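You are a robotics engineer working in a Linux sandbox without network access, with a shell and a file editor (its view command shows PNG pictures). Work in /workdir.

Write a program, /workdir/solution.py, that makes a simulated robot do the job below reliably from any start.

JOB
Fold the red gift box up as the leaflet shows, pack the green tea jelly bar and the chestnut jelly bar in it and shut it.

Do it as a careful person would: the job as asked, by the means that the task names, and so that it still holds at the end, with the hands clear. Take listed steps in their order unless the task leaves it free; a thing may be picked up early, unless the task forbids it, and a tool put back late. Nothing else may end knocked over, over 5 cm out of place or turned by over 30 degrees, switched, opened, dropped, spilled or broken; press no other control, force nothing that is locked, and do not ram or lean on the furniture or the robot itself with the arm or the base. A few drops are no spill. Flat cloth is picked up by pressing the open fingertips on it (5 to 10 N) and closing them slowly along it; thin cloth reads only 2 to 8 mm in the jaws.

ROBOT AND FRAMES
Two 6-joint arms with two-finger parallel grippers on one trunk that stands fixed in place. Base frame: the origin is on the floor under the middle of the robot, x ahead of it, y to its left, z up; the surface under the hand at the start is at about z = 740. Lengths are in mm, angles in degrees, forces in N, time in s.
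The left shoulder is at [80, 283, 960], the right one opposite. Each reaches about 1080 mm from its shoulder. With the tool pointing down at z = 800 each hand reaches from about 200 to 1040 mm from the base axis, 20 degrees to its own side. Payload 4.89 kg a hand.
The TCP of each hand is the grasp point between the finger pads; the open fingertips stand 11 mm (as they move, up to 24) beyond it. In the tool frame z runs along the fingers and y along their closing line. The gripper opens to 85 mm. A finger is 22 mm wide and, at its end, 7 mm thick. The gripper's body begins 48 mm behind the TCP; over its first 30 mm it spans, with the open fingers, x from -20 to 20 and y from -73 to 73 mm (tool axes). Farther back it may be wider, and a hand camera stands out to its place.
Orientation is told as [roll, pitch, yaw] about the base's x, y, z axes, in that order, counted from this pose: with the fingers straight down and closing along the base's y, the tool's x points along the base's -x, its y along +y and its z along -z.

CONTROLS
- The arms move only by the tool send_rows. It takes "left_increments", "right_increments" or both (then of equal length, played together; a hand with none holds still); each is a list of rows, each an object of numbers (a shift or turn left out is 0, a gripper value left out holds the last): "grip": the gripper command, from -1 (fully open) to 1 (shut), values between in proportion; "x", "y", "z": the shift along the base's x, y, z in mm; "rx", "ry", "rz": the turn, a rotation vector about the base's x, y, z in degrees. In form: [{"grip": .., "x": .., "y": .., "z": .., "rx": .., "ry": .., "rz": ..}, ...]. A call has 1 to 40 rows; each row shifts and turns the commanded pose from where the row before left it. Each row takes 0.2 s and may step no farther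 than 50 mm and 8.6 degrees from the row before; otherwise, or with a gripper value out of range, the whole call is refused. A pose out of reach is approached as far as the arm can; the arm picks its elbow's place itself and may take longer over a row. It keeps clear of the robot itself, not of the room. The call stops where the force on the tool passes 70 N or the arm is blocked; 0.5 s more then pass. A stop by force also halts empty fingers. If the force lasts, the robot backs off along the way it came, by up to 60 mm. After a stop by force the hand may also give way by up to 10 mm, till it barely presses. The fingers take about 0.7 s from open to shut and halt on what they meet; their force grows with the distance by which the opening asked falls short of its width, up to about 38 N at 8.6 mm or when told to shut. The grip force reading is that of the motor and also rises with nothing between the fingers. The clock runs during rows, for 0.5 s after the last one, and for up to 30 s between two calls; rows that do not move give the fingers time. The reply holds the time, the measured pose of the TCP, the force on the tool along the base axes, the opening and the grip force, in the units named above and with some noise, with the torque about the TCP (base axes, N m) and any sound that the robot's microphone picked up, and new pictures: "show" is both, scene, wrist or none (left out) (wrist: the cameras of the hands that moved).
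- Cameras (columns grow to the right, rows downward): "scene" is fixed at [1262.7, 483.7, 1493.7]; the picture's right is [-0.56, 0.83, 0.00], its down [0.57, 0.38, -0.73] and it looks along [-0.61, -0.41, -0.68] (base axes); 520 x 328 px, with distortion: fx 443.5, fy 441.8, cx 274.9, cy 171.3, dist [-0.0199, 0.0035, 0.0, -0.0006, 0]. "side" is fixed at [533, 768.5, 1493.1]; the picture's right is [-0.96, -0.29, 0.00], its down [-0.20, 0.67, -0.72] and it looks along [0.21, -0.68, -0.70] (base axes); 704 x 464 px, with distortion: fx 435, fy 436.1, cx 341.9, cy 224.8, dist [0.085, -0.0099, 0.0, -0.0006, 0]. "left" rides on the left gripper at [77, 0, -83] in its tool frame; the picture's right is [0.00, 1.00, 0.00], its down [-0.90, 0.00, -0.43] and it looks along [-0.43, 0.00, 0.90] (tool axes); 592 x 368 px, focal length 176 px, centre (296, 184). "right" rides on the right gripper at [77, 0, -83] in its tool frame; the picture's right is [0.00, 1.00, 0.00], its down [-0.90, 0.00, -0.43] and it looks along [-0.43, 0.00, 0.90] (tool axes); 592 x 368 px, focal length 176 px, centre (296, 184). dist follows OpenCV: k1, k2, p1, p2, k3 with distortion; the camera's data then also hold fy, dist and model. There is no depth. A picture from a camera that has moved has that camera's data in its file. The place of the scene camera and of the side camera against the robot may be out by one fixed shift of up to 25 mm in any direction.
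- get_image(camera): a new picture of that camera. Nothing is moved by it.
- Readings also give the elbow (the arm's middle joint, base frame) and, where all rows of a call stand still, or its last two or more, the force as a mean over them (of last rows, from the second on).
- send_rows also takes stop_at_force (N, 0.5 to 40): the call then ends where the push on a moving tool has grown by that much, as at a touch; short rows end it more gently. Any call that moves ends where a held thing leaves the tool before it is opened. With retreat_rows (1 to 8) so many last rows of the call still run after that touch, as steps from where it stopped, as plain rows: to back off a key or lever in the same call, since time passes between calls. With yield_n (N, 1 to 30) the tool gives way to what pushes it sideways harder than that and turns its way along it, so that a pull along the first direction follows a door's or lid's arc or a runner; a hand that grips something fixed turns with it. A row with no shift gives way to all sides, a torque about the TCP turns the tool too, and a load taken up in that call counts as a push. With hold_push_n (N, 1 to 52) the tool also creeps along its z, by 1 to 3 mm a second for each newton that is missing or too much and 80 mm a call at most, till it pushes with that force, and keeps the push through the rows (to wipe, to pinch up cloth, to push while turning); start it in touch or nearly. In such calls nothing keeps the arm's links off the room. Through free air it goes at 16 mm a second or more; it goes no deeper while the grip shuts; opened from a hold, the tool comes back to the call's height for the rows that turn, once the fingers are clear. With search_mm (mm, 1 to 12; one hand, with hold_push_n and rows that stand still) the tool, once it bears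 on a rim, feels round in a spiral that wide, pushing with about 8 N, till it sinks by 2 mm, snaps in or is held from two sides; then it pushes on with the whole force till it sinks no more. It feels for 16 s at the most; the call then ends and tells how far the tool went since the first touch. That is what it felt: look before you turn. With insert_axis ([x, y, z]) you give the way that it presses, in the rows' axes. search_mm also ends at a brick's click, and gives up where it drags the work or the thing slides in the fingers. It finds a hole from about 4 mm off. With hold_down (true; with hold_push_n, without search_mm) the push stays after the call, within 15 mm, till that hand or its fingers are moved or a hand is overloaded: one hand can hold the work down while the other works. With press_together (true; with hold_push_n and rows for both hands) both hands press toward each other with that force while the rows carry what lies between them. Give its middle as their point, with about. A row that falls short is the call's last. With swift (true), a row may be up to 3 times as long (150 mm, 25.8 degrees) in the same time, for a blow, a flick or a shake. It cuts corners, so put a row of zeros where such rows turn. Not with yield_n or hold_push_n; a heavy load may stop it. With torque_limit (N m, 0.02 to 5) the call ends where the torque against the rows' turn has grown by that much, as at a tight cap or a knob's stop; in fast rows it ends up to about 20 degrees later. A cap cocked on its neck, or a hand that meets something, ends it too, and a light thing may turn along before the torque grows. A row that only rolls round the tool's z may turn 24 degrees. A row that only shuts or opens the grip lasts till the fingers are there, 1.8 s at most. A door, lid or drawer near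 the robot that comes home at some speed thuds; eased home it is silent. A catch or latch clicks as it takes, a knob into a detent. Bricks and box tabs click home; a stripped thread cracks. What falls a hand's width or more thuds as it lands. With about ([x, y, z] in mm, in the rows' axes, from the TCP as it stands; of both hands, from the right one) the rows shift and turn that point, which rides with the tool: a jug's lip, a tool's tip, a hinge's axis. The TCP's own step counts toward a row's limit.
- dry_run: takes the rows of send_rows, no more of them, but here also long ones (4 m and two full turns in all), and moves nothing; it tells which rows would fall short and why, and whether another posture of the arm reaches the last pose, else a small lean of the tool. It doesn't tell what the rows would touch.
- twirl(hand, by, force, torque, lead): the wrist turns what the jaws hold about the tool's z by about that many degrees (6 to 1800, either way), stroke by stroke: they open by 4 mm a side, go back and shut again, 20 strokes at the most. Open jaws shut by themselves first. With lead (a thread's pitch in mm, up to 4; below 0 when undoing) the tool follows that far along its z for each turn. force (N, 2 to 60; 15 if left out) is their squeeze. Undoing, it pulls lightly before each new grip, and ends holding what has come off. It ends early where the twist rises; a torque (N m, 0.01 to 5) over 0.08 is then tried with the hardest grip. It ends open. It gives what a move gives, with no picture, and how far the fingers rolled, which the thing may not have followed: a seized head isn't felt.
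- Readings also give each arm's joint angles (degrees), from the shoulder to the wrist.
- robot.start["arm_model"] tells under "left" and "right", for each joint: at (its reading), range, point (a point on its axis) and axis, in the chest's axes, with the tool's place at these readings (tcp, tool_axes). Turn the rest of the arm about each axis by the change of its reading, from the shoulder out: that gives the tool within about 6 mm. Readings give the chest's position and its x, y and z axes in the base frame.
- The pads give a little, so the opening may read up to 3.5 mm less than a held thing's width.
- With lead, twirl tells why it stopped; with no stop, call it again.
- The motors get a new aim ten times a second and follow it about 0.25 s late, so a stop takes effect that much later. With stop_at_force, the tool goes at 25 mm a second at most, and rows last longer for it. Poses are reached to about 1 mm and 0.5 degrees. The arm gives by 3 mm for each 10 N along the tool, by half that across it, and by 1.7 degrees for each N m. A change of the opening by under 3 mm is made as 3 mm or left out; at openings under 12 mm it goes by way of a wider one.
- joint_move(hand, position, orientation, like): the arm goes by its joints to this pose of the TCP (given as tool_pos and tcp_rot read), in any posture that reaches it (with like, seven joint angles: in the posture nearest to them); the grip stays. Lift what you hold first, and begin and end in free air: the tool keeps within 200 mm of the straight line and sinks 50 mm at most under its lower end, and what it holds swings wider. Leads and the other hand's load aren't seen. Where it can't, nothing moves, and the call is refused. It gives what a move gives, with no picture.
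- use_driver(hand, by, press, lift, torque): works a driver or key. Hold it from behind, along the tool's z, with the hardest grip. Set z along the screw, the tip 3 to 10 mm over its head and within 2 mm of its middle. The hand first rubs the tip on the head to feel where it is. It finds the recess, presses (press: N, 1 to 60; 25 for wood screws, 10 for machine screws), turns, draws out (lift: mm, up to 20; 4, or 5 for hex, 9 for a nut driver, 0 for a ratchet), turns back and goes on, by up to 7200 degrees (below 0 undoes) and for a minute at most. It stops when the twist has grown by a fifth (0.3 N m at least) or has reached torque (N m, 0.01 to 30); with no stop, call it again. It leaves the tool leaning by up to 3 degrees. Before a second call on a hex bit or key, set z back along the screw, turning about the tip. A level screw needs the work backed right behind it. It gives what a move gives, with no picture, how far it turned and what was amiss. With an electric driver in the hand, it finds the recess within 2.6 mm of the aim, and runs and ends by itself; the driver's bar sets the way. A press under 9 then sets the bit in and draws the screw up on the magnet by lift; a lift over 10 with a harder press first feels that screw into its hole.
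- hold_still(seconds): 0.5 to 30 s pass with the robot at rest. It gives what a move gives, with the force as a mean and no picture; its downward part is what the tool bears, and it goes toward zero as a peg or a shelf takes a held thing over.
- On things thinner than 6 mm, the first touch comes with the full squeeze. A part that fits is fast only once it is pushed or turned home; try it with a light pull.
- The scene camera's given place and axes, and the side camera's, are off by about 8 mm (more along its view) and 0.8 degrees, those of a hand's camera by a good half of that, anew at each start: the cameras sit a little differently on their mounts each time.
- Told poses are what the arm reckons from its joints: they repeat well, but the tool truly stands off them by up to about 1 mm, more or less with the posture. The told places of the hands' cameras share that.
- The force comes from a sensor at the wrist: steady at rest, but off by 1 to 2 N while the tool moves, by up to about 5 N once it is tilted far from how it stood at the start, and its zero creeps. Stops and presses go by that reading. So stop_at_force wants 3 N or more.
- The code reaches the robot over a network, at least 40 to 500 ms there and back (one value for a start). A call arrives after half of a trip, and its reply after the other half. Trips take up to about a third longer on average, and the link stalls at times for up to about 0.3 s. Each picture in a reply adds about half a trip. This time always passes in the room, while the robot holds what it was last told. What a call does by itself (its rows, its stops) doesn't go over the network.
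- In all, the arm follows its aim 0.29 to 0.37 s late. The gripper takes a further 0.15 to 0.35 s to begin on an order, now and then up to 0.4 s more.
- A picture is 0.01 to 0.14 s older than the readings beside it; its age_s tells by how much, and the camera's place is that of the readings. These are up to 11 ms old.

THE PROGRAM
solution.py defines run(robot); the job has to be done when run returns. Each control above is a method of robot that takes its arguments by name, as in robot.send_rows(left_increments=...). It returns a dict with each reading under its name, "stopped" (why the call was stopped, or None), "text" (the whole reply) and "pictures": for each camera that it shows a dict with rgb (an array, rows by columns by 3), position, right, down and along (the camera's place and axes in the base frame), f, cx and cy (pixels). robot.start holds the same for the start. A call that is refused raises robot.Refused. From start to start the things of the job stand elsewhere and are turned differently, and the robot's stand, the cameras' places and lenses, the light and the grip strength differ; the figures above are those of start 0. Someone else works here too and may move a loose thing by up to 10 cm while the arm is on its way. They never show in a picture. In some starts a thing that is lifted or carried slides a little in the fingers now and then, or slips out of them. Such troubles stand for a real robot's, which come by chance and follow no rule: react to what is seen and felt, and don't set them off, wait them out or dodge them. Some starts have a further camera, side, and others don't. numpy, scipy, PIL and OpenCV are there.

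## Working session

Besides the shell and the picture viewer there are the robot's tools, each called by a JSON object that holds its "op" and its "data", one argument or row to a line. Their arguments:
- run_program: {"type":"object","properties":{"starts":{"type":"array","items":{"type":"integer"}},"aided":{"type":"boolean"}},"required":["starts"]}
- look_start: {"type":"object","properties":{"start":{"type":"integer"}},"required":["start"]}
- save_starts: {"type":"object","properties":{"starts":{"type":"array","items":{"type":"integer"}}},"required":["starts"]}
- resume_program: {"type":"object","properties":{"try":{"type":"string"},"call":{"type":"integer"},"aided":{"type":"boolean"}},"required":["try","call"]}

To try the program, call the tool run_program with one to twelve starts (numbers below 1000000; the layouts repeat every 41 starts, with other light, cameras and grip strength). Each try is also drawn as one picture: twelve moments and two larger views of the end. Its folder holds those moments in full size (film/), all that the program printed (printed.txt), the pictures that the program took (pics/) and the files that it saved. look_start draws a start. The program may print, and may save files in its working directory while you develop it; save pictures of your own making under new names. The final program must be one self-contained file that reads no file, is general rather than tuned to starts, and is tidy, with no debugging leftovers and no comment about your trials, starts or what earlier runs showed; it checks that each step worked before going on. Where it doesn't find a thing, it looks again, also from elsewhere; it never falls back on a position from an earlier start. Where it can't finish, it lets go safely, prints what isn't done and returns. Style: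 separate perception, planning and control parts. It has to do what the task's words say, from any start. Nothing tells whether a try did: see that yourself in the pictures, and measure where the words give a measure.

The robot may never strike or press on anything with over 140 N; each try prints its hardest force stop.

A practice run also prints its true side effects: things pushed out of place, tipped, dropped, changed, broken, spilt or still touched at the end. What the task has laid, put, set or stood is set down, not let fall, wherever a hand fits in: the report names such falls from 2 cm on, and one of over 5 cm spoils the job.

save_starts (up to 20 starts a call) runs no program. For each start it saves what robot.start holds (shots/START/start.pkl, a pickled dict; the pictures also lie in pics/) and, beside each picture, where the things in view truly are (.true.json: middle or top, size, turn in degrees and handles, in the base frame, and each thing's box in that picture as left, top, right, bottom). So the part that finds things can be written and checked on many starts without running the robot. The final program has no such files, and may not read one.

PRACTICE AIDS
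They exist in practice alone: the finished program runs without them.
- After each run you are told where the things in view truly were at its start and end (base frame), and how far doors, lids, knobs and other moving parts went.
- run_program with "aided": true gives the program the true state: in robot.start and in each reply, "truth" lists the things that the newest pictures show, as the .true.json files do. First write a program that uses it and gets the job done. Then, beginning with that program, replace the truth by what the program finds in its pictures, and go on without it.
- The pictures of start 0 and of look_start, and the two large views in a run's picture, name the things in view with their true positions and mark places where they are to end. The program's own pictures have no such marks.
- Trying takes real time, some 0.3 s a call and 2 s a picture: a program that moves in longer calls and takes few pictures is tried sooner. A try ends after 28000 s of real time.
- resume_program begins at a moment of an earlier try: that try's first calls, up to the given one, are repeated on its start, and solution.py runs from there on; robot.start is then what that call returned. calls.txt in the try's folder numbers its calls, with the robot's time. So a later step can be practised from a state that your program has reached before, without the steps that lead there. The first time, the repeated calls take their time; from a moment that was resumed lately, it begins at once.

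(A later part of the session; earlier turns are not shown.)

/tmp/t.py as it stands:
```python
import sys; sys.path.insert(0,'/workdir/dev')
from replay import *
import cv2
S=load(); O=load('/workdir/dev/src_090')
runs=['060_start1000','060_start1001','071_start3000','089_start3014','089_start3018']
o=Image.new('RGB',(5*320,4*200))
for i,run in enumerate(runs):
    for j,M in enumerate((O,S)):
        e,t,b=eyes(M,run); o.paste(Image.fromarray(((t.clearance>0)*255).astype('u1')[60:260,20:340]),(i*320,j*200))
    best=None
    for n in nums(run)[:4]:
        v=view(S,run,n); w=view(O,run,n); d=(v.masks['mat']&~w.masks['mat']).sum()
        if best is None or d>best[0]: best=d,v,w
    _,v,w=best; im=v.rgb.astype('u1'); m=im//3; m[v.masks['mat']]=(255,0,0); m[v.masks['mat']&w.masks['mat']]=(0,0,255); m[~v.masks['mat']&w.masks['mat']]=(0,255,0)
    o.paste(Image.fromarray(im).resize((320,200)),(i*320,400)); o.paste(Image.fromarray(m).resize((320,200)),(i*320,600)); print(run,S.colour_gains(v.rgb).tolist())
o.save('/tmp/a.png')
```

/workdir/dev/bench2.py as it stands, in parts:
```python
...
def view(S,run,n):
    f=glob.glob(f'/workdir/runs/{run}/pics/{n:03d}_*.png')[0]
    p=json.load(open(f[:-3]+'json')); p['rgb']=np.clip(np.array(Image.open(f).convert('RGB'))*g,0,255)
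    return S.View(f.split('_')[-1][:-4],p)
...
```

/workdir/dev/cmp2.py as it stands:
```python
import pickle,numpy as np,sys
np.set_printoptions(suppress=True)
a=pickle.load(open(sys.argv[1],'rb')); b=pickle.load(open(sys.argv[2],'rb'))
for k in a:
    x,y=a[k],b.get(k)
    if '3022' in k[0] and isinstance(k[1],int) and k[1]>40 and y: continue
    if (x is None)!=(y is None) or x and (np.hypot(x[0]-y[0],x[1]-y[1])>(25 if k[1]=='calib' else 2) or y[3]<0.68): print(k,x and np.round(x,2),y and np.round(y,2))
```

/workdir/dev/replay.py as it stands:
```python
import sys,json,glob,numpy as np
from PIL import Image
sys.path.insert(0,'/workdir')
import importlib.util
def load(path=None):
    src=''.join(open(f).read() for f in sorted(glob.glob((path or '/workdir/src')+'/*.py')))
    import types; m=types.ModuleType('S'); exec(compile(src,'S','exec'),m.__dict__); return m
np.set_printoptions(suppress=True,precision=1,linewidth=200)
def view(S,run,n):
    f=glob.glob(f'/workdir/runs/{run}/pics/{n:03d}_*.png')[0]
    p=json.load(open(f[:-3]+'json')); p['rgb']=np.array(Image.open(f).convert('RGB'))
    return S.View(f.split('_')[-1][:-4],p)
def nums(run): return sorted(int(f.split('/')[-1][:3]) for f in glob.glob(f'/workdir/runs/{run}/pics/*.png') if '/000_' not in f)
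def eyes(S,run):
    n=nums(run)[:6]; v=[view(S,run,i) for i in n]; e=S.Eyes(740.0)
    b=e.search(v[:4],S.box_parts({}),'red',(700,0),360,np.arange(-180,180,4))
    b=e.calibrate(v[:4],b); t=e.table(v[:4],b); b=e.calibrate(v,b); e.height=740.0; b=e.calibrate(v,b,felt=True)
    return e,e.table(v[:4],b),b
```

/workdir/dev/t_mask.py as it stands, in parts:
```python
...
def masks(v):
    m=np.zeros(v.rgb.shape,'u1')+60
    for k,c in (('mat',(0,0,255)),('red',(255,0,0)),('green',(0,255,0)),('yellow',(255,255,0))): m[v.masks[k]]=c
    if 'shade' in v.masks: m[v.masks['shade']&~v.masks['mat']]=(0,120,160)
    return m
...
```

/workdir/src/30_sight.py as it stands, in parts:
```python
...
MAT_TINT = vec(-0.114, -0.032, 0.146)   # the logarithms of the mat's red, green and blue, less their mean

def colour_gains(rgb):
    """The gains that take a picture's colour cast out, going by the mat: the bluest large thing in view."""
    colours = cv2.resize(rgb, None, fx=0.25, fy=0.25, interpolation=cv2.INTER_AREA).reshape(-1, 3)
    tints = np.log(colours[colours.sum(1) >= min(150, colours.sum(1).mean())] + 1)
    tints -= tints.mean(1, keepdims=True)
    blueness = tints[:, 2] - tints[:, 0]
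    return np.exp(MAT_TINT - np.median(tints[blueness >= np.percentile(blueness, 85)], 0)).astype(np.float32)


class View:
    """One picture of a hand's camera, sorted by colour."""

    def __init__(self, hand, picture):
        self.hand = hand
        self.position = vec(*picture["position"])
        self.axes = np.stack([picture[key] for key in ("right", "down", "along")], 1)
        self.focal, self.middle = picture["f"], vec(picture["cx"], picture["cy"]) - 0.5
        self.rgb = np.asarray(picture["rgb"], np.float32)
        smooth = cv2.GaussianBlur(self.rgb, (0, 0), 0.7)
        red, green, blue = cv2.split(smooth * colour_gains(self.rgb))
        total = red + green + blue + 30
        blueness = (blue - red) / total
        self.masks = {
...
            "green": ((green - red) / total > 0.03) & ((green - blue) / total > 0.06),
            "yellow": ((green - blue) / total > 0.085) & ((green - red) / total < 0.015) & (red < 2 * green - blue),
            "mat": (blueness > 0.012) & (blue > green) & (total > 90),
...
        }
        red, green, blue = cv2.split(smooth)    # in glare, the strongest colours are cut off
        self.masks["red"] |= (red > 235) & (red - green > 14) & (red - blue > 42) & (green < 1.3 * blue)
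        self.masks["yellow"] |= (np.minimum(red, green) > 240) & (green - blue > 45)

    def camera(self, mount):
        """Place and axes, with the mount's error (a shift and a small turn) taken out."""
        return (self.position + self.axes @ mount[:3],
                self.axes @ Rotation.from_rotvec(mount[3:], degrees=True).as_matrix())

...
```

View /tmp/a.png

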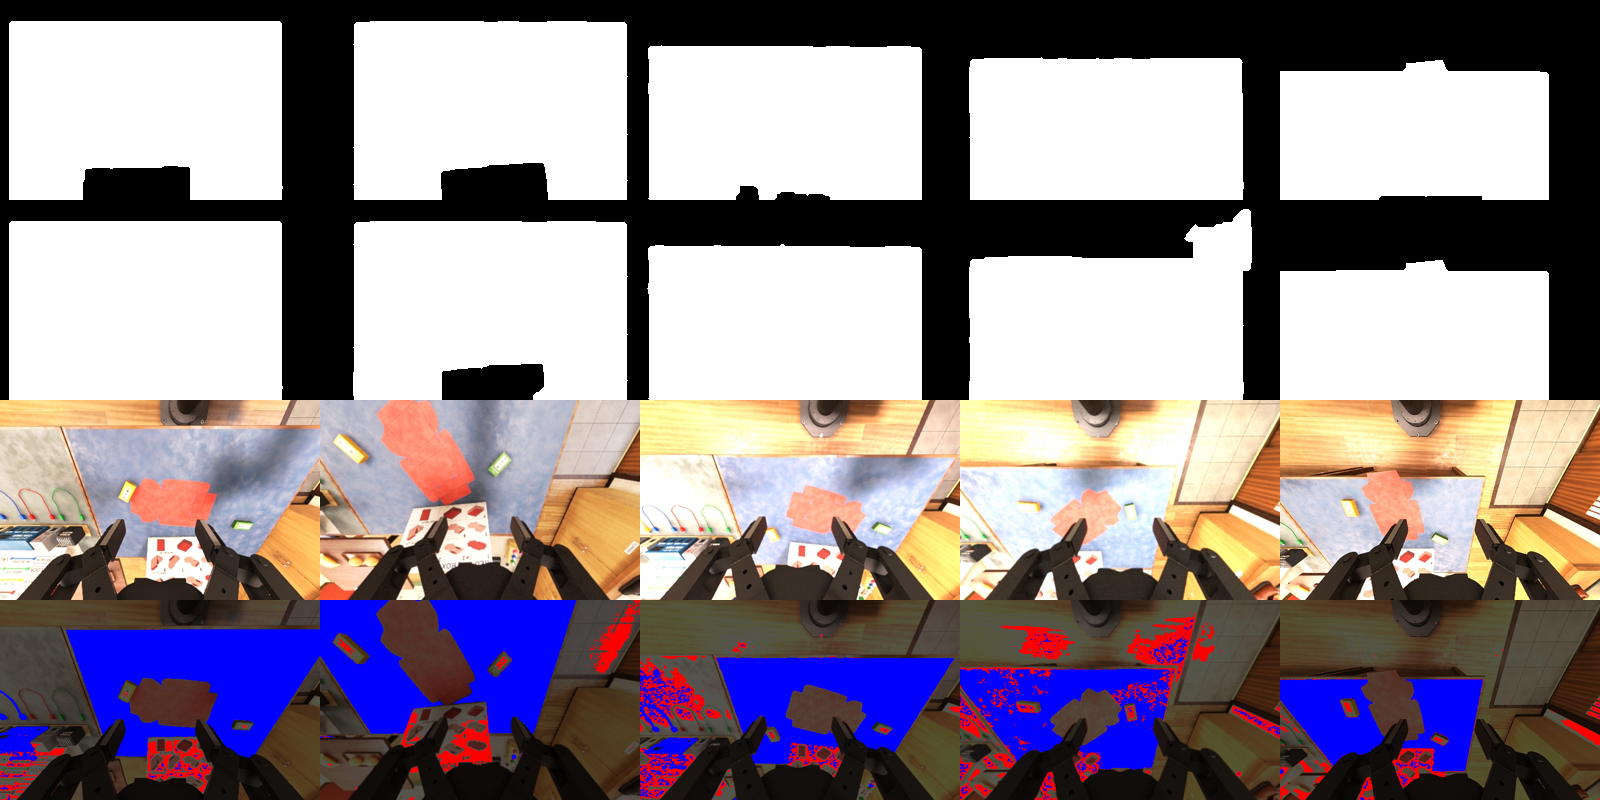

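```bash
cd /workdir; python3 - <<'EOF'
def sub(f,a,b):
    s=open(f).read(); assert s.count(a)==1,(f,a,s.count(a)); open(f,'w').write(s.replace(a,b))
f='src/30_sight.py'
sub(f,'''def colour_gains(rgb):
    """The gains that take a picture's colour cast out, going by the mat: the bluest large thing in view."""''','''def balanced(rgb):
    """Takes a picture's colour cast out, going by the mat: the bluest large thing in view. Glare stays white."""''')
sub(f,'''    return np.exp(MAT_TINT - np.median(tints[blueness >= np.percentile(blueness, 85)], 0)).astype(np.float32)
''','''    cast = np.median(tints[blueness >= np.percentile(blueness, 85)], 0) - MAT_TINT
    return np.minimum(rgb * np.exp(-cast * np.clip((255 - rgb) / 25, 0, 1)), 255)
''')
sub(f,'cv2.split(smooth * colour_gains(self.rgb))','cv2.split(balanced(smooth))')
EOF
sed -i 's/; print(run,S.colour_gains(v.rgb).tolist())//' /tmp/t.py; python3 /tmp/t.py; (python3 dev/bench2.py /workdir/src 0 & python3 dev/bench.py /workdir/src 0 2; wait);  python3 dev/cmp2.py /tmp/b2_src_090_0.0.pkl /tmp/b2_src_0.0.pkl
```

```text
/workdir/src 0.0 670 none 17 agree [0.76 0.8  0.87 1.  ]
/workdir/src 0.0 1049 none 27 agree [0.86 0.95 0.98] err [0.83 1.5  2.11] yaw [0.26 0.55 0.79] fold [0.   4.69]
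('055_start51', 292, 1) [ 732.57 -302.67  -25.67    1.  ] [ 733.52 -300.68  -25.62    0.82]
('060_start1008', 302, -1) [808.29 409.39 -31.97   0.75] [809.55 411.4  -31.88   0.97]
('060_start1009', 44, 1) [ 665.57 -279.3   -93.25    0.78] [ 662.1  -279.1   -93.27    1.  ]
('071_start3002', 309, -1) [ 872.18  487.28 -129.54    0.78] [ 869.84  489.22 -129.53    0.8 ]
('089_start3014', 'over', 1) [ 648.97 -286.86   -5.9     0.64] [ 648.97 -286.86   -5.93    0.64]
('090_start3022', 25, -1) None [732.54 215.88 -26.01   0.84]
('090_start3022', 36, -1) None [733.   217.15 -26.07   1.  ]
```

View /tmp/a.png

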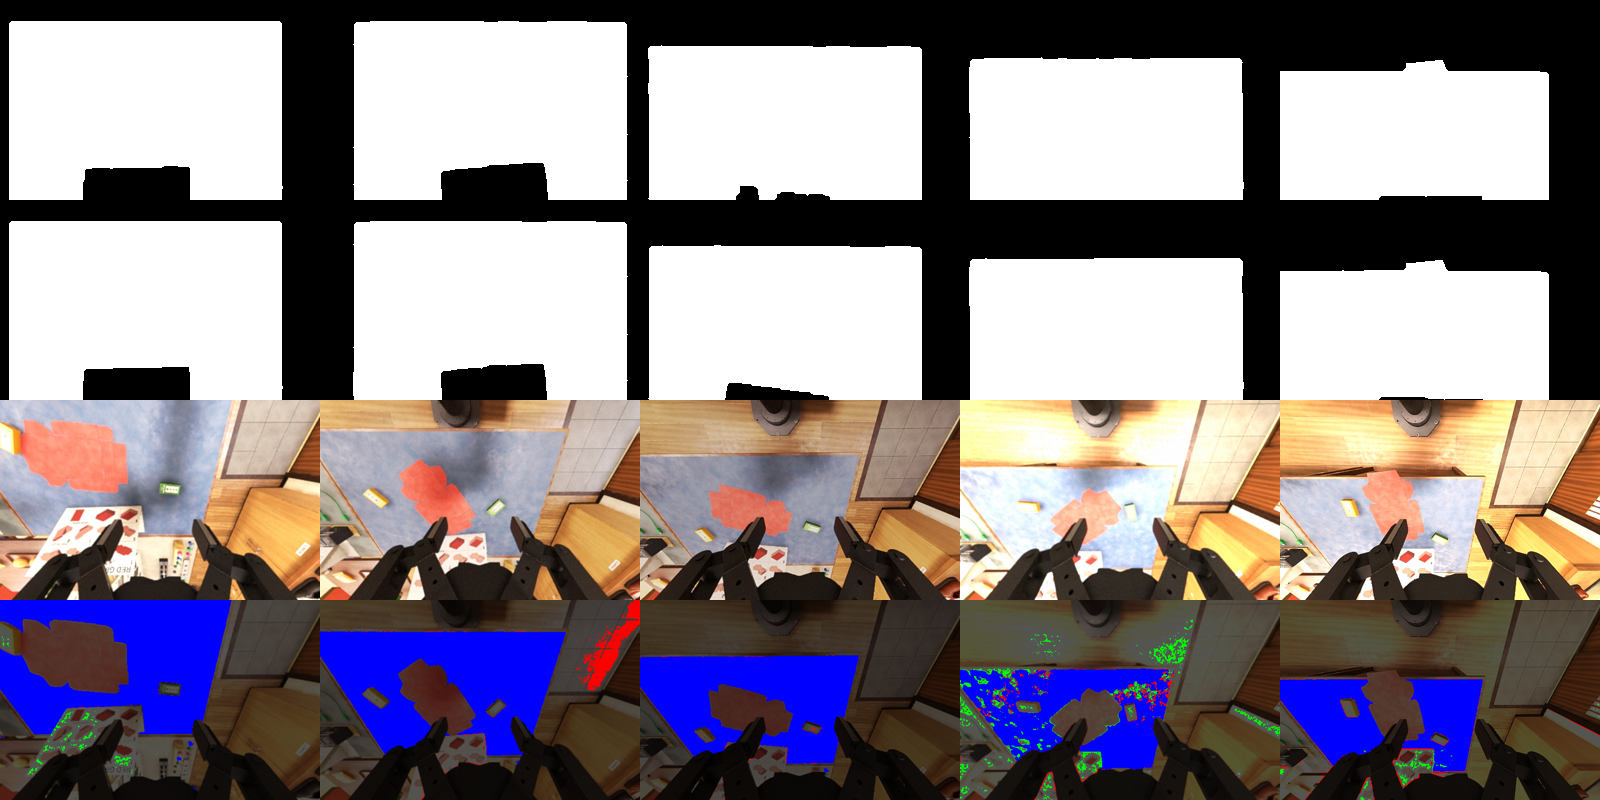

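```bash
cd /workdir; (python3 dev/bench2.py /workdir/src -0.4 & python3 dev/bench2.py /workdir/src 0.4; wait);  python3 dev/cmp2.py /tmp/b2_src_0.0.pkl /tmp/b2_src_-0.4.pkl | head -30; echo;  python3 dev/cmp2.py /tmp/b2_src_0.0.pkl /tmp/b2_src_0.4.pkl | head -30; (python3 dev/bench.py /workdir/src -0.4 9 & python3 dev/bench.py /workdir/src 0.4 9; wait)
```

```text
/workdir/src -0.4 670 none 17 agree [0.74 0.78 0.83 0.98]
/workdir/src 0.4 670 none 20 agree [0.77 0.82 0.93 1.  ]
('055_start41', 'over', -1) [ 737.13  450.31 -137.98    0.92] [ 736.15  447.94 -138.08    0.85]
('055_start46', 327, 1) [ 789.41 -430.89  -89.81    0.9 ] [ 791.5  -429.84  -89.78    0.82]
('055_start47', 26, -1) [506.65 233.09 -74.2    0.98] [508.74 232.39 -74.22   0.83]
('055_start48', 'over', 1) [ 862.61 -402.58  -72.73    1.03] [ 860.78 -401.04  -72.82    0.94]
('055_start51', 292, 1) [ 733.52 -300.68  -25.62    0.82] [ 731.47 -303.03  -25.74    0.93]
('055_start52', 'over', 1) [ 832.89 -411.96 -173.26    1.02] [ 831.04 -410.45 -172.76    0.84]
('055_start52', 304, 1) [ 830.92 -411.97 -173.99    1.  ] [ 828.89 -411.82 -173.97    1.  ]
('060_start1000', 'over', -1) [779.69 272.05  -7.74   0.94] [777.12 270.94  -7.9    0.95]
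('060_start1001', 'over', -1) [ 663.25  314.6  -131.42    1.  ] [ 661.58  312.93 -131.53    0.99]
('060_start1001', 25, -1) [ 663.9   311.28 -131.42    0.79] [ 659.93  311.86 -131.44    0.8 ]
('060_start1001', 27, -1) [ 661.91  312.82 -131.48    0.84] [ 660.14  311.19 -131.49    0.86]
('060_start1001', 297, -1) [692.13 352.67 -90.07   0.84] [692.03 350.46 -90.08   0.82]
('060_start1001', 299, -1) [688.22 352.77 -90.13   0.79] [687.73 350.38 -90.09   0.78]
('060_start1001', 321, 1) [ 600.87 -334.18  -55.14    1.  ] [ 600.4  -332.14  -55.07    0.87]
('060_start1001', 323, 1) [ 600.64 -334.24  -55.04    1.  ] [ 603.04 -330.01  -54.93    0.78]
('060_start1003', 'over', -1) [813.98 427.33  -7.18   0.93] [813.   425.51  -7.1    0.96]
('060_start1004', 'over', 1) [ 836.05 -399.46 -156.46    1.  ] [ 833.72 -398.68 -157.02    0.97]
('060_start1005', 24, -1) [688.11 283.   -76.08   0.95] [690.72 282.02 -76.11   0.84]
('060_start1005', 445, -1) [567.76  44.82 -82.77   2.53] [566.41  43.05 -82.91   3.36]
('060_start1008', 27, 1) [ 807.58 -269.26 -156.15    1.  ] [ 803.88 -265.46 -156.22    0.78]
('071_start3000', 'over', 1) [ 863.25 -401.69  -72.67    0.94] [ 861.13 -401.1   -72.4     0.91]
('071_start3000', 409, -1) [563.81  33.15 -87.93   1.18] [564.34  30.98 -89.     0.82]
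('071_start3002', 'over', -1) [ 870.64  489.97 -127.97    0.87] [ 869.5   488.05 -128.25    0.87]
('071_start3002', 24, 1) [ 779.83 -167.9   -59.15    1.  ] [ 782.05 -164.8   -59.12    0.8 ]
('071_start3002', 27, 1) [ 787.48 -105.63  -57.7     0.98] [ 784.34 -106.34  -57.12    0.67]
('071_start3002', 332, 1) [ 788.37 -294.53  -89.89    1.  ] [ 791.48 -293.    -89.95    0.79]
('071_start3004', 'over', 1) [ 832.46 -413.57 -173.54    1.  ] [ 830.76 -411.23 -173.09    0.8 ]
('071_start3006', 'over', -1) [849.46 367.35 -86.8    0.9 ] [848.37 365.34 -87.22   0.88]
('071_start3007', 'over', -1) [804.07 362.69 -44.81   0.96] [803.03 360.84 -44.85   0.89]
('071_start3008', 'over', -1) [ 749.73  271.89 -109.83    0.94] [ 747.73  270.7  -110.01    0.91]

('055_start43', 'calib') [304.  478.5   0.    1. ] [304.   525.38   0.     1.  ]
('055_start44', 'calib') [356.   462.88   0.     1.  ] [356.   575.95   0.     1.  ]
('055_start47', 'calib') [352.   483.04   0.     1.  ] [352.  664.1   0.    1. ]
('055_start47', 321, -1) [479.2  302.53 -89.93   0.83] [476.96 302.7  -89.88   0.9 ]
('055_start48', 'calib') [404.   477.56   0.     1.  ] [404.   586.41   0.     1.  ]
('055_start52', 'calib') [404.   470.99   0.     1.  ] [404.   563.91   0.     1.  ]
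('060_start1000', 'calib') [304.   485.71   0.     1.  ] [304.   656.01   0.     1.  ]
('060_start1001', 'calib') [304.   485.44   0.     1.  ] [304.   631.03   0.     1.  ]
('060_start1002', 'calib') [404.   495.18   0.     1.  ] [404.   588.95   0.     1.  ]
('060_start1003', 'calib') [404. 482.   0.   1.] [404.   603.43   0.     1.  ]
('060_start1004', 'calib') [452.   485.29   0.     1.  ] [452.   618.98   0.     1.  ]
('060_start1005', 'calib') [456.   481.25   0.     1.  ] [456.   619.05   0.     1.  ]
('060_start1005', 366, 1) [ 624.81 -343.92  -89.83    0.8 ] [ 622.37 -344.14  -89.86    1.  ]
('060_start1006', 'calib') [356.   468.96   0.     1.  ] [356.   641.42   0.     1.  ]
('060_start1007', 'calib') [304.   457.86   0.     1.  ] [304.   631.87   0.     1.  ]
('060_start1008', 'calib') [504.  475.9   0.    1. ] [504.   544.96   0.     1.  ]
('060_start1009', 'calib') [504.   468.28   0.     1.  ] [504.   507.64   0.     1.  ]
('071_start3000', 'calib') [404.   481.73   0.     1.  ] [400.   638.31   0.     1.  ]
('071_start3000', 392, 1) [ 863.74 -399.78  -72.75    1.  ] None
('071_start3000', 394, 1) [ 863.58 -399.78  -72.72    1.  ] None
('071_start3001', 'calib') [304.   491.02   0.     1.  ] [304.   538.71   0.     1.  ]
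('071_start3002', 353, 1) [ 703.38 -294.71  -92.18    0.81] [ 700.55 -294.83  -92.15    1.  ]
('071_start3005', 'calib') [456.   470.24   0.     1.  ] [456.   498.05   0.     1.  ]
('071_start3006', 'calib') [456.   472.28   0.     1.  ] [452.   599.38   0.     1.  ]
('071_start3007', 'calib') [456.   462.31   0.     1.  ] [456.   523.39   0.     1.  ]
('071_start3008', 'calib') [304.   480.96   0.     1.  ] [304.   635.14   0.     1.  ]
('071_start3009', 415, 1) [ 567.66 -478.37  -89.93    0.82] [ 565.06 -478.56  -89.96    1.  ]
('071_start3009', 439, 1) [ 591.6  -193.6   -83.2     0.82] [ 588.98 -194.09  -83.18    1.  ]
('071_start3009', 456, 1) [569.59 -34.78 -83.16   1.02] [574.61 -34.27 -83.02   0.93]
('089_start3010', 'calib') [304.   483.47   0.     1.  ] [304.  639.5   0.    1. ]
/workdir/src 0.4 233 none 3 agree [0.86 0.96 0.98] err [0.86 1.54 2.01] yaw [0.24 0.56 0.77] fold [0.   3.92]
/workdir/src -0.4 233 none 3 agree [0.8  0.91 0.94] err [0.88 1.55 2.32] yaw [0.26 0.56 0.74] fold [0.   3.78]
```

```bash
cd /workdir; python3 - <<'EOF'
def sub(f,a,b):
    s=open(f).read(); assert s.count(a)==1,(f,a,s.count(a)); open(f,'w').write(s.replace(a,b))
f='src/30_sight.py'
sub(f,'''        self.masks["red"] |=''','''        self.masks["mat"] &= (blue < 240) | (evened[..., 1] > evened[..., 0] + 3)
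        self.masks["red"] |=''')
sub(f,'''        red, green, blue = cv2.split(balanced(smooth))
''','''        evened = balanced(smooth)
        red, green, blue = cv2.split(evened)
''')
EOF
cp /tmp/b2_src_0.0.pkl /tmp/ref.pkl; (python3 dev/bench2.py /workdir/src 0 & python3 dev/bench2.py /workdir/src 0.4; wait);  python3 dev/cmp2.py /tmp/ref.pkl /tmp/b2_src_0.0.pkl | head -20; echo;  python3 dev/cmp2.py /tmp/ref.pkl /tmp/b2_src_0.4.pkl | grep -E "calib|None"; python3 dev/bench2.py /workdir/dev/src_090 0.4;  python3 dev/cmp2.py /tmp/ref.pkl /tmp/b2_src_090_0.4.pkl | grep -c calib
```

```text
/workdir/src 0.4 670 none 20 agree [0.77 0.82 0.93 1.  ]
/workdir/src 0.0 670 none 17 agree [0.76 0.8  0.87 1.  ]
('089_start3014', 'over', 1) [ 648.97 -286.86   -5.93    0.64] [ 648.97 -286.86   -5.93    0.64]

('060_start1000', 'calib') [304.   485.71   0.     1.  ] [304.   527.36   0.     1.  ]
('060_start1001', 'calib') [304.   485.44   0.     1.  ] [304.   583.94   0.     1.  ]
('060_start1003', 'calib') [404. 482.   0.   1.] [404.   573.48   0.     1.  ]
('060_start1004', 'calib') [452.   485.29   0.     1.  ] [452.   576.18   0.     1.  ]
('060_start1005', 'calib') [456.   481.25   0.     1.  ] [456.   556.04   0.     1.  ]
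('071_start3000', 'calib') [404.   481.73   0.     1.  ] [404.   605.92   0.     1.  ]
('071_start3000', 392, 1) [ 863.74 -399.78  -72.75    1.  ] None
('071_start3000', 394, 1) [ 863.58 -399.78  -72.72    1.  ] None
('071_start3006', 'calib') [456.   472.28   0.     1.  ] [456.   497.74   0.     1.  ]
('089_start3014', 'calib') [452.  487.2   0.    1. ] [444.   647.51   0.     1.  ]
('089_start3014', 'over', 1) [ 648.97 -286.86   -5.93    0.64] None
('089_start3018', 'calib') [504.   473.33   0.     1.  ] [500.   581.15   0.     1.  ]
('090_start3024', 'calib') [356.   479.98   0.     1.  ] [356.  573.2   0.    1. ]
('090_start3026', 'calib') [456.   481.06   0.     1.  ] [456.   562.95   0.     1.  ]
/workdir/dev/src_090 0.4 613 none 182 agree [0.59 0.67 0.85 0.96]
36
```

```bash
cd /workdir; python3 - <<'EOF'
def sub(f,a,b):
    s=open(f).read(); assert s.count(a)==1,(f,a,s.count(a)); open(f,'w').write(s.replace(a,b))
f='src/30_sight.py'
s=open(f).read()
i=s.index('        smooth = cv2.GaussianBlur(self.rgb'); j=s.index('    def camera(self, mount)')
s=s[:i]+'        self.masks = colour_masks(self.rgb)\n\n'+s[j:]
s=s.replace('''class View:
''','''def colour_masks(rgb):
    """Where a picture shows the box, each of the bars, the mat and the hand."""
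    smooth = cv2.GaussianBlur(rgb, (0, 0), 0.7)
    red, green, blue = cv2.split(balanced(smooth))
    total = red + green + blue + 30
    blueness = (blue - red) / total
    masks = {
        "red": ((red - 2 * green + blue) / total > 0.08) & (blueness < -0.15),
        "green": ((green - red) / total > 0.03) & ((green - blue) / total > 0.06),
        "yellow": ((green - blue) / total > 0.085) & ((green - red) / total < 0.015) & (red < 2 * green - blue),
        "mat": (blueness > 0.012) & (blue > green) & (total > 90) & ((smooth[..., 2] < 240) | (green > red + 3)),
        "hand": (blueness < -0.028) & (total < 230),
    }
    red, green, blue = cv2.split(smooth)    # in glare, the strongest of the three is cut off
    masks["red"] |= (red > 235) & (red - green > 14) & (red - blue > 42) & (green < 1.3 * blue)
    masks["yellow"] |= (np.minimum(red, green) > 240) & (green - blue > 45)
    return masks


class View:
''')
open(f,'w').write(s)
EOF
sed -n 1,55p src/30_sight.py; python3 dev/bench.py /workdir/src 0 7; cat src/*.py > solution.py; python3 -m py_compile solution.py; awk 'length>120' solution.py; cp solution.py dev/solution_091.py; rm -rf dev/src_091; cp -r src dev/src_091
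```

```text
# ======================================================================================
# Perception: the known shapes are fitted to the outlines that the hand cameras see.
# ======================================================================================

MAT_TINT = vec(-0.114, -0.032, 0.146)   # the logarithms of the mat's red, green and blue, less their mean


def balanced(rgb):
    """Takes a picture's colour cast out, going by the mat: the bluest large thing in view. Glare stays white."""
    colours = cv2.resize(rgb, None, fx=0.25, fy=0.25, interpolation=cv2.INTER_AREA).reshape(-1, 3)
    tints = np.log(colours[colours.sum(1) >= min(150, colours.sum(1).mean())] + 1)
    tints -= tints.mean(1, keepdims=True)
    blueness = tints[:, 2] - tints[:, 0]
    cast = np.median(tints[blueness >= np.percentile(blueness, 85)], 0) - MAT_TINT
    return np.minimum(rgb * np.exp(-cast * np.clip((255 - rgb) / 25, 0, 1)), 255)


def colour_masks(rgb):
    """Where a picture shows the box, each of the bars, the mat and the hand."""
    smooth = cv2.GaussianBlur(rgb, (0, 0), 0.7)
    red, green, blue = cv2.split(balanced(smooth))
    total = red + green + blue + 30
    blueness = (blue - red) / total
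    masks = {
        "red": ((red - 2 * green + blue) / total > 0.08) & (blueness < -0.15),
        "green": ((green - red) / total > 0.03) & ((green - blue) / total > 0.06),
        "yellow": ((green - blue) / total > 0.085) & ((green - red) / total < 0.015) & (red < 2 * green - blue),
        "mat": (blueness > 0.012) & (blue > green) & (total > 90) & ((smooth[..., 2] < 240) | (green > red + 3)),
        "hand": (blueness < -0.028) & (total < 230),
    }
    red, green, blue = cv2.split(smooth)    # in glare, the strongest of the three is cut off
    masks["red"] |= (red > 235) & (red - green > 14) & (red - blue > 42) & (green < 1.3 * blue)
    masks["yellow"] |= (np.minimum(red, green) > 240) & (green - blue > 45)
    return masks


class View:
    """One picture of a hand's camera, sorted by colour."""

    def __init__(self, hand, picture):
        self.hand = hand
        self.position = vec(*picture["position"])
        self.axes = np.stack([picture[key] for key in ("right", "down", "along")], 1)
        self.focal, self.middle = picture["f"], vec(picture["cx"], picture["cy"]) - 0.5
        self.rgb = np.asarray(picture["rgb"], np.float32)
        self.masks = colour_masks(self.rgb)

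    def camera(self, mount):
        """Place and axes, with the mount's error (a shift and a small turn) taken out."""
        return (self.position + self.axes @ mount[:3],
                self.axes @ Rotation.from_rotvec(mount[3:], degrees=True).as_matrix())

    def project(self, points, mount):
/workdir/src 0.0 300 none 5 agree [0.85 0.95 0.98] err [0.82 1.51 2.25] yaw [0.26 0.52 0.83] fold [0.   7.19]
```

{"op": "run_program", "data": {
  "starts": [3022,25,3030,3031,3032,3033,3034,3035,3036,3037,3038,3039]
}}

```text
start 3022: the program ran to its end; ended at 633 s after 290 calls; force stops 0; side effects: none; picture: runs/092_start3022/film.png
truly, at the start (base frame, mm): red gift box middle [605.0, -62.0, 741.0], turned -99.0 degrees; green tea jelly bar middle [733.0, 216.0, 751.0], turned 154.0 degrees; red gift box inside top [606.0, -63.0, 742.0], turned -99.0 degrees; chestnut jelly bar middle [668.0, -427.0, 751.0], turned -31.0 degrees; red gift box left side middle [623.0, 53.0, 741.0], turned to -0.0 degrees (shut 90.0, open 0.0); red gift box left front ear middle [532.0, 67.0, 741.0], turned to -0.0 degrees (shut 90.0, open 0.0); red gift box left back ear middle [712.0, 39.0, 741.0], turned to 0.0 degrees (shut 90.0, open 0.0); red gift box front wall middle [515.0, -49.0, 741.0], turned to -0.0 degrees (shut 90.0, open 0.0); red gift box right side middle [587.0, -178.0, 741.0], turned to -0.0 degrees (shut 90.0, open 0.0); red gift box wall top middle [487.0, -44.0, 741.0], turned to -0.0 degrees (shut 90.0, open 0.0); red gift box right back ear middle [676.0, -191.0, 741.0], turned to 0.0 degrees (shut 90.0, open 0.0); red gift box left lid wing middle [800.0, 16.0, 741.0], turned to 0.0 degrees (shut 90.0, open 0.0); red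 gift box inner wall middle [460.0, -40.0, 741.0], turned to -0.0 degrees (shut 90.0, open 0.0); red gift box back wall middle [695.0, -76.0, 741.0], turned to -0.0 degrees (shut 90.0, open 0.0); red gift box right front ear middle [497.0, -164.0, 741.0], turned to -0.0 degrees (shut 90.0, open 0.0); red gift box right lid wing middle [768.0, -196.0, 741.0], turned to 0.0 degrees (shut 90.0, open 0.0)
truly, at the end (base frame, mm): red gift box middle [564.0, -2.0, 741.0], turned -91.0 degrees; green tea jelly bar middle [568.0, 34.0, 753.0], turned -91.0 degrees; red gift box inside top [565.0, -2.0, 742.0], turned -91.0 degrees; chestnut jelly bar middle [564.0, -36.0, 753.0], turned -91.0 degrees; red gift box right lid wing middle [564.0, -91.0, 773.0], turned to 88.0 degrees (shut 90.0, open 0.0); red gift box left lid wing middle [568.0, 86.0, 773.0], turned to 88.0 degrees (shut 90.0, open 0.0); red gift box right back ear middle [624.0, -67.0, 767.0], turned to 89.5 degrees (shut 90.0, open 0.0); red gift box left back ear middle [628.0, 60.0, 767.0], turned to 89.5 degrees (shut 90.0, open 0.0); red gift box right side middle [561.0, -94.0, 767.0], turned to 89.2 degrees (shut 90.0, open 0.0); red gift box left side middle [566.0, 89.0, 767.0], turned to 89.2 degrees (shut 90.0, open 0.0); red gift box lid middle [569.0, -3.0, 793.0], turned to 92.4 degrees (shut 90.0, open 0.0); red gift box back wall middle [629.0, -4.0, 767.0], turned to 87.7 degrees (shut 90.0, open 0.0); red gift box left front ear middle [503.0, 61.0, 767.0], turned to 89.6 degrees (shut 90.0, open 0.0); red gift box right front ear middle [500.0, -63.0, 767.0], turned to 89.6 degrees (shut 90.0, open 0.0); red gift box wall top middle [501.0, -1.0, 793.0], turned to 86.1 degrees (shut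 90.0, open 0.0)
truly, parts that move: red gift box left side turns from 90 (shut) to 0 (open) degrees: -0 at the start, -0 to 89.2 on the way, 89.2 at the end; red gift box left front ear turns from 90 (shut) to 0 (open) degrees: -0 at the start, -32.2 to 139.5 on the way, 89.6 at the end; red gift box left back ear turns from 90 (shut) to 0 (open) degrees: 0 at the start, -33.1 to 90.1 on the way, 89.5 at the end; red gift box front wall turns from 90 (shut) to 0 (open) degrees: -0 at the start, -0.1 to 90.5 on the way, 89.5 at the end; red gift box right side turns from 90 (shut) to 0 (open) degrees: -0 at the start, -0 to 91.5 on the way, 89.2 at the end; red gift box wall top turns from 90 (shut) to 0 (open) degrees: -0 at the start, -0 to 87.9 on the way, 86.1 at the end; red gift box right back ear turns from 90 (shut) to 0 (open) degrees: 0 at the start, -34.1 to 90.3 on the way, 89.5 at the end; red gift box left lid wing turns from 90 (shut) to 0 (open) degrees: 0 at the start, 0 to 88 on the way, 88 at the end
The box is folded, both bars are in it and the lid is shut.

start 25: the program ran to its end; ended at 682 s after 331 calls; force stops 0; side effects: none; picture: runs/092_start25/film.png
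truly, at the start (base frame, mm): red gift box middle [749.0, -32.0, 741.0], turned 96.0 degrees; green tea jelly bar middle [897.0, 218.0, 751.0], turned 148.0 degrees; red gift box inside top [747.0, -32.0, 742.0], turned 96.0 degrees; chestnut jelly bar middle [660.0, -280.0, 751.0], turned 87.0 degrees; red gift box left lid wing middle [580.0, -158.0, 741.0], turned to 0.0 degrees (shut 90.0, open 0.0); red gift box left back ear middle [671.0, -158.0, 741.0], turned to 0.0 degrees (shut 90.0, open 0.0); red gift box left side middle [761.0, -149.0, 741.0], turned to -0.0 degrees (shut 90.0, open 0.0); red gift box lid middle [572.0, -51.0, 741.0], turned to -0.0 degrees (shut 90.0, open 0.0); red gift box back wall middle [658.0, -42.0, 741.0], turned to -0.0 degrees (shut 90.0, open 0.0); red gift box lid flap middle [489.0, -60.0, 741.0], turned to -0.0 degrees (shut 90.0, open 0.0); red gift box left front ear middle [852.0, -139.0, 741.0], turned to -0.0 degrees (shut 90.0, open 0.0)
truly, at the end (base frame, mm): red gift box middle [563.0, -1.0, 741.0], turned -94.0 degrees; green tea jelly bar middle [570.0, 36.0, 753.0], turned -94.0 degrees; red gift box inside top [564.0, -1.0, 742.0], turned -94.0 degrees; chestnut jelly bar middle [558.0, -35.0, 753.0], turned 86.0 degrees; red gift box right back ear middle [620.0, -69.0, 767.0], turned to 89.6 degrees (shut 90.0, open 0.0); red gift box left back ear middle [629.0, 58.0, 767.0], turned to 89.6 degrees (shut 90.0, open 0.0); red gift box left lid wing middle [571.0, 87.0, 772.0], turned to 88.0 degrees (shut 90.0, open 0.0); red gift box left side middle [569.0, 90.0, 767.0], turned to 89.3 degrees (shut 90.0, open 0.0); red gift box right lid wing middle [559.0, -89.0, 772.0], turned to 88.0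 degrees (shut 90.0, open 0.0); red gift box right side middle [556.0, -92.0, 767.0], turned to 89.3 degrees (shut 90.0, open 0.0); red gift box back wall middle [628.0, -6.0, 767.0], turned to 87.7 degrees (shut 90.0, open 0.0)
truly, parts that move: red gift box left lid wing turns from 90 (shut) to 0 (open) degrees: 0 at the start, 0 to 88 on the way, 88 at the end; red gift box left back ear turns from 90 (shut) to 0 (open) degrees: 0 at the start, -33.7 to 90.8 on the way, 89.6 at the end; red gift box left side turns from 90 (shut) to 0 (open) degrees: -0 at the start, -0 to 89.3 on the way, 89.3 at the end; red gift box lid turns from 90 (shut) to 0 (open) degrees: -0 at the start, -1.6 to 93 on the way, 93 at the end; red gift box back wall turns from 90 (shut) to 0 (open) degrees: -0 at the start, -0.3 to 90.5 on the way, 87.7 at the end; red gift box lid flap turns from 90 (shut) to 0 (open) degrees: -0 at the start, -0 to 107.5 on the way, 86.9 at the end; red gift box left front ear turns from 90 (shut) to 0 (open) degrees: -0 at the start, -32.4 to 139.5 on the way, 89.6 at the end; red gift box right lid wing turns from 90 (shut) to 0 (open) degrees: 0 at the start, 0 to 89.9 on the way, 88 at the end
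The box is folded, both bars are in it and the lid is shut.

start 3030: the program ran to its end; ended at 577 s after 283 calls; force stops 0; side effects: none; picture: runs/092_start3030/film.png
truly, at the start (base frame, mm): red gift box middle [736.0, -24.0, 741.0], turned -82.0 degrees; green tea jelly bar middle [752.0, 291.0, 751.0], turned 66.0 degrees; red gift box inside top [737.0, -23.0, 742.0], turned -82.0 degrees; chestnut jelly bar middle [812.0, -282.0, 751.0], turned -137.0 degrees; red gift box left front ear middle [630.0, 80.0, 741.0], turned to -0.0 degrees (shut 90.0, open 0.0); red gift box right front ear middle [661.0, -152.0, 741.0], turned to -0.0 degrees (shut 90.0, open 0.0); red gift box left side middle [721.0, 92.0, 741.0], turned to -0.0 degrees (shut 90.0, open 0.0); red gift box right side middle [752.0, -140.0, 741.0], turned to -0.0 degrees (shut 90.0, open 0.0); red gift box inner wall middle [590.0, -43.0, 741.0], turned to -0.0 degrees (shut 90.0, open 0.0); red gift box left back ear middle [810.0, 104.0, 741.0], turned to 0.0 degrees (shut 90.0, open 0.0); red gift box wall top middle [618.0, -39.0, 741.0], turned to -0.0 degrees (shut 90.0, open 0.0); red gift box front wall middle [646.0, -36.0, 741.0], turned to -0.0 degrees (shut 90.0, open 0.0); red gift box right back ear middle [841.0, -127.0, 741.0], turned to 0.0 degrees (shut 90.0, open 0.0)
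truly, at the end (base frame, mm): red gift box middle [563.0, -1.0, 741.0], turned -92.0 degrees; green tea jelly bar middle [567.0, 33.0, 753.0], turned 88.0 degrees; red gift box inside top [564.0, -1.0, 742.0], turned -92.0 degrees; chestnut jelly bar middle [563.0, -35.0, 753.0], turned 89.0 degrees; red gift box right back ear middle [623.0, -67.0, 767.0], turned to 89.6 degrees (shut 90.0, open 0.0); red gift box left back ear middle [628.0, 60.0, 767.0], turned to 89.6 degrees (shut 90.0, open 0.0); red gift box left lid wing middle [568.0, 87.0, 773.0], turned to 88.0 degrees (shut 90.0, open 0.0); red gift box right lid wing middle [562.0, -89.0, 773.0], turned to 88.0 degrees (shut 90.0, open 0.0); red gift box left side middle [566.0, 90.0, 767.0], turned to 89.2 degrees (shut 90.0, open 0.0); red gift box right side middle [560.0, -92.0, 767.0], turned to 89.2 degrees (shut 90.0, open 0.0); red gift box lid middle [569.0, -1.0, 793.0], turned to 92.4 degrees (shut 90.0, open 0.0); red gift box back wall middle [629.0, -3.0, 767.0], turned to 87.7 degrees (shut 90.0, open 0.0)
truly, parts that move: red gift box left front ear turns from 90 (shut) to 0 (open) degrees: -0 at the start, -30.7 to 140 on the way, 89.6 at the end; red gift box right front ear turns from 90 (shut) to 0 (open) degrees: -0 at the start, -32 to 104 on the way, 89.6 at the end; red gift box left side turns from 90 (shut) to 0 (open) degrees: -0 at the start, -0.1 to 89.2 on the way, 89.2 at the end; red gift box right side turns from 90 (shut) to 0 (open) degrees: -0 at the start, -0 to 89.2 on the way, 89.2 at the end; red gift box inner wall turns from 90 (shut) to 0 (open) degrees: -0 at the start, -0 to 124.3 on the way, 93.4 at the end; red gift box left back ear turns from 90 (shut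) to 0 (open) degrees: 0 at the start, -30.8 to 90.5 on the way, 89.6 at the end; red gift box wall top turns from 90 (shut) to 0 (open) degrees: -0 at the start, -0 to 87.6 on the way, 85.8 at the end; red gift box front wall turns from 90 (shut) to 0 (open) degrees: -0 at the start, -0 to 91.7 on the way, 89.5 at the end
The box is folded, both bars are in it and the lid is shut.

start 3031: the program ran to its end; ended at 631 s after 313 calls; force stops 0; side effects: none; picture: runs/092_start3031/film.png
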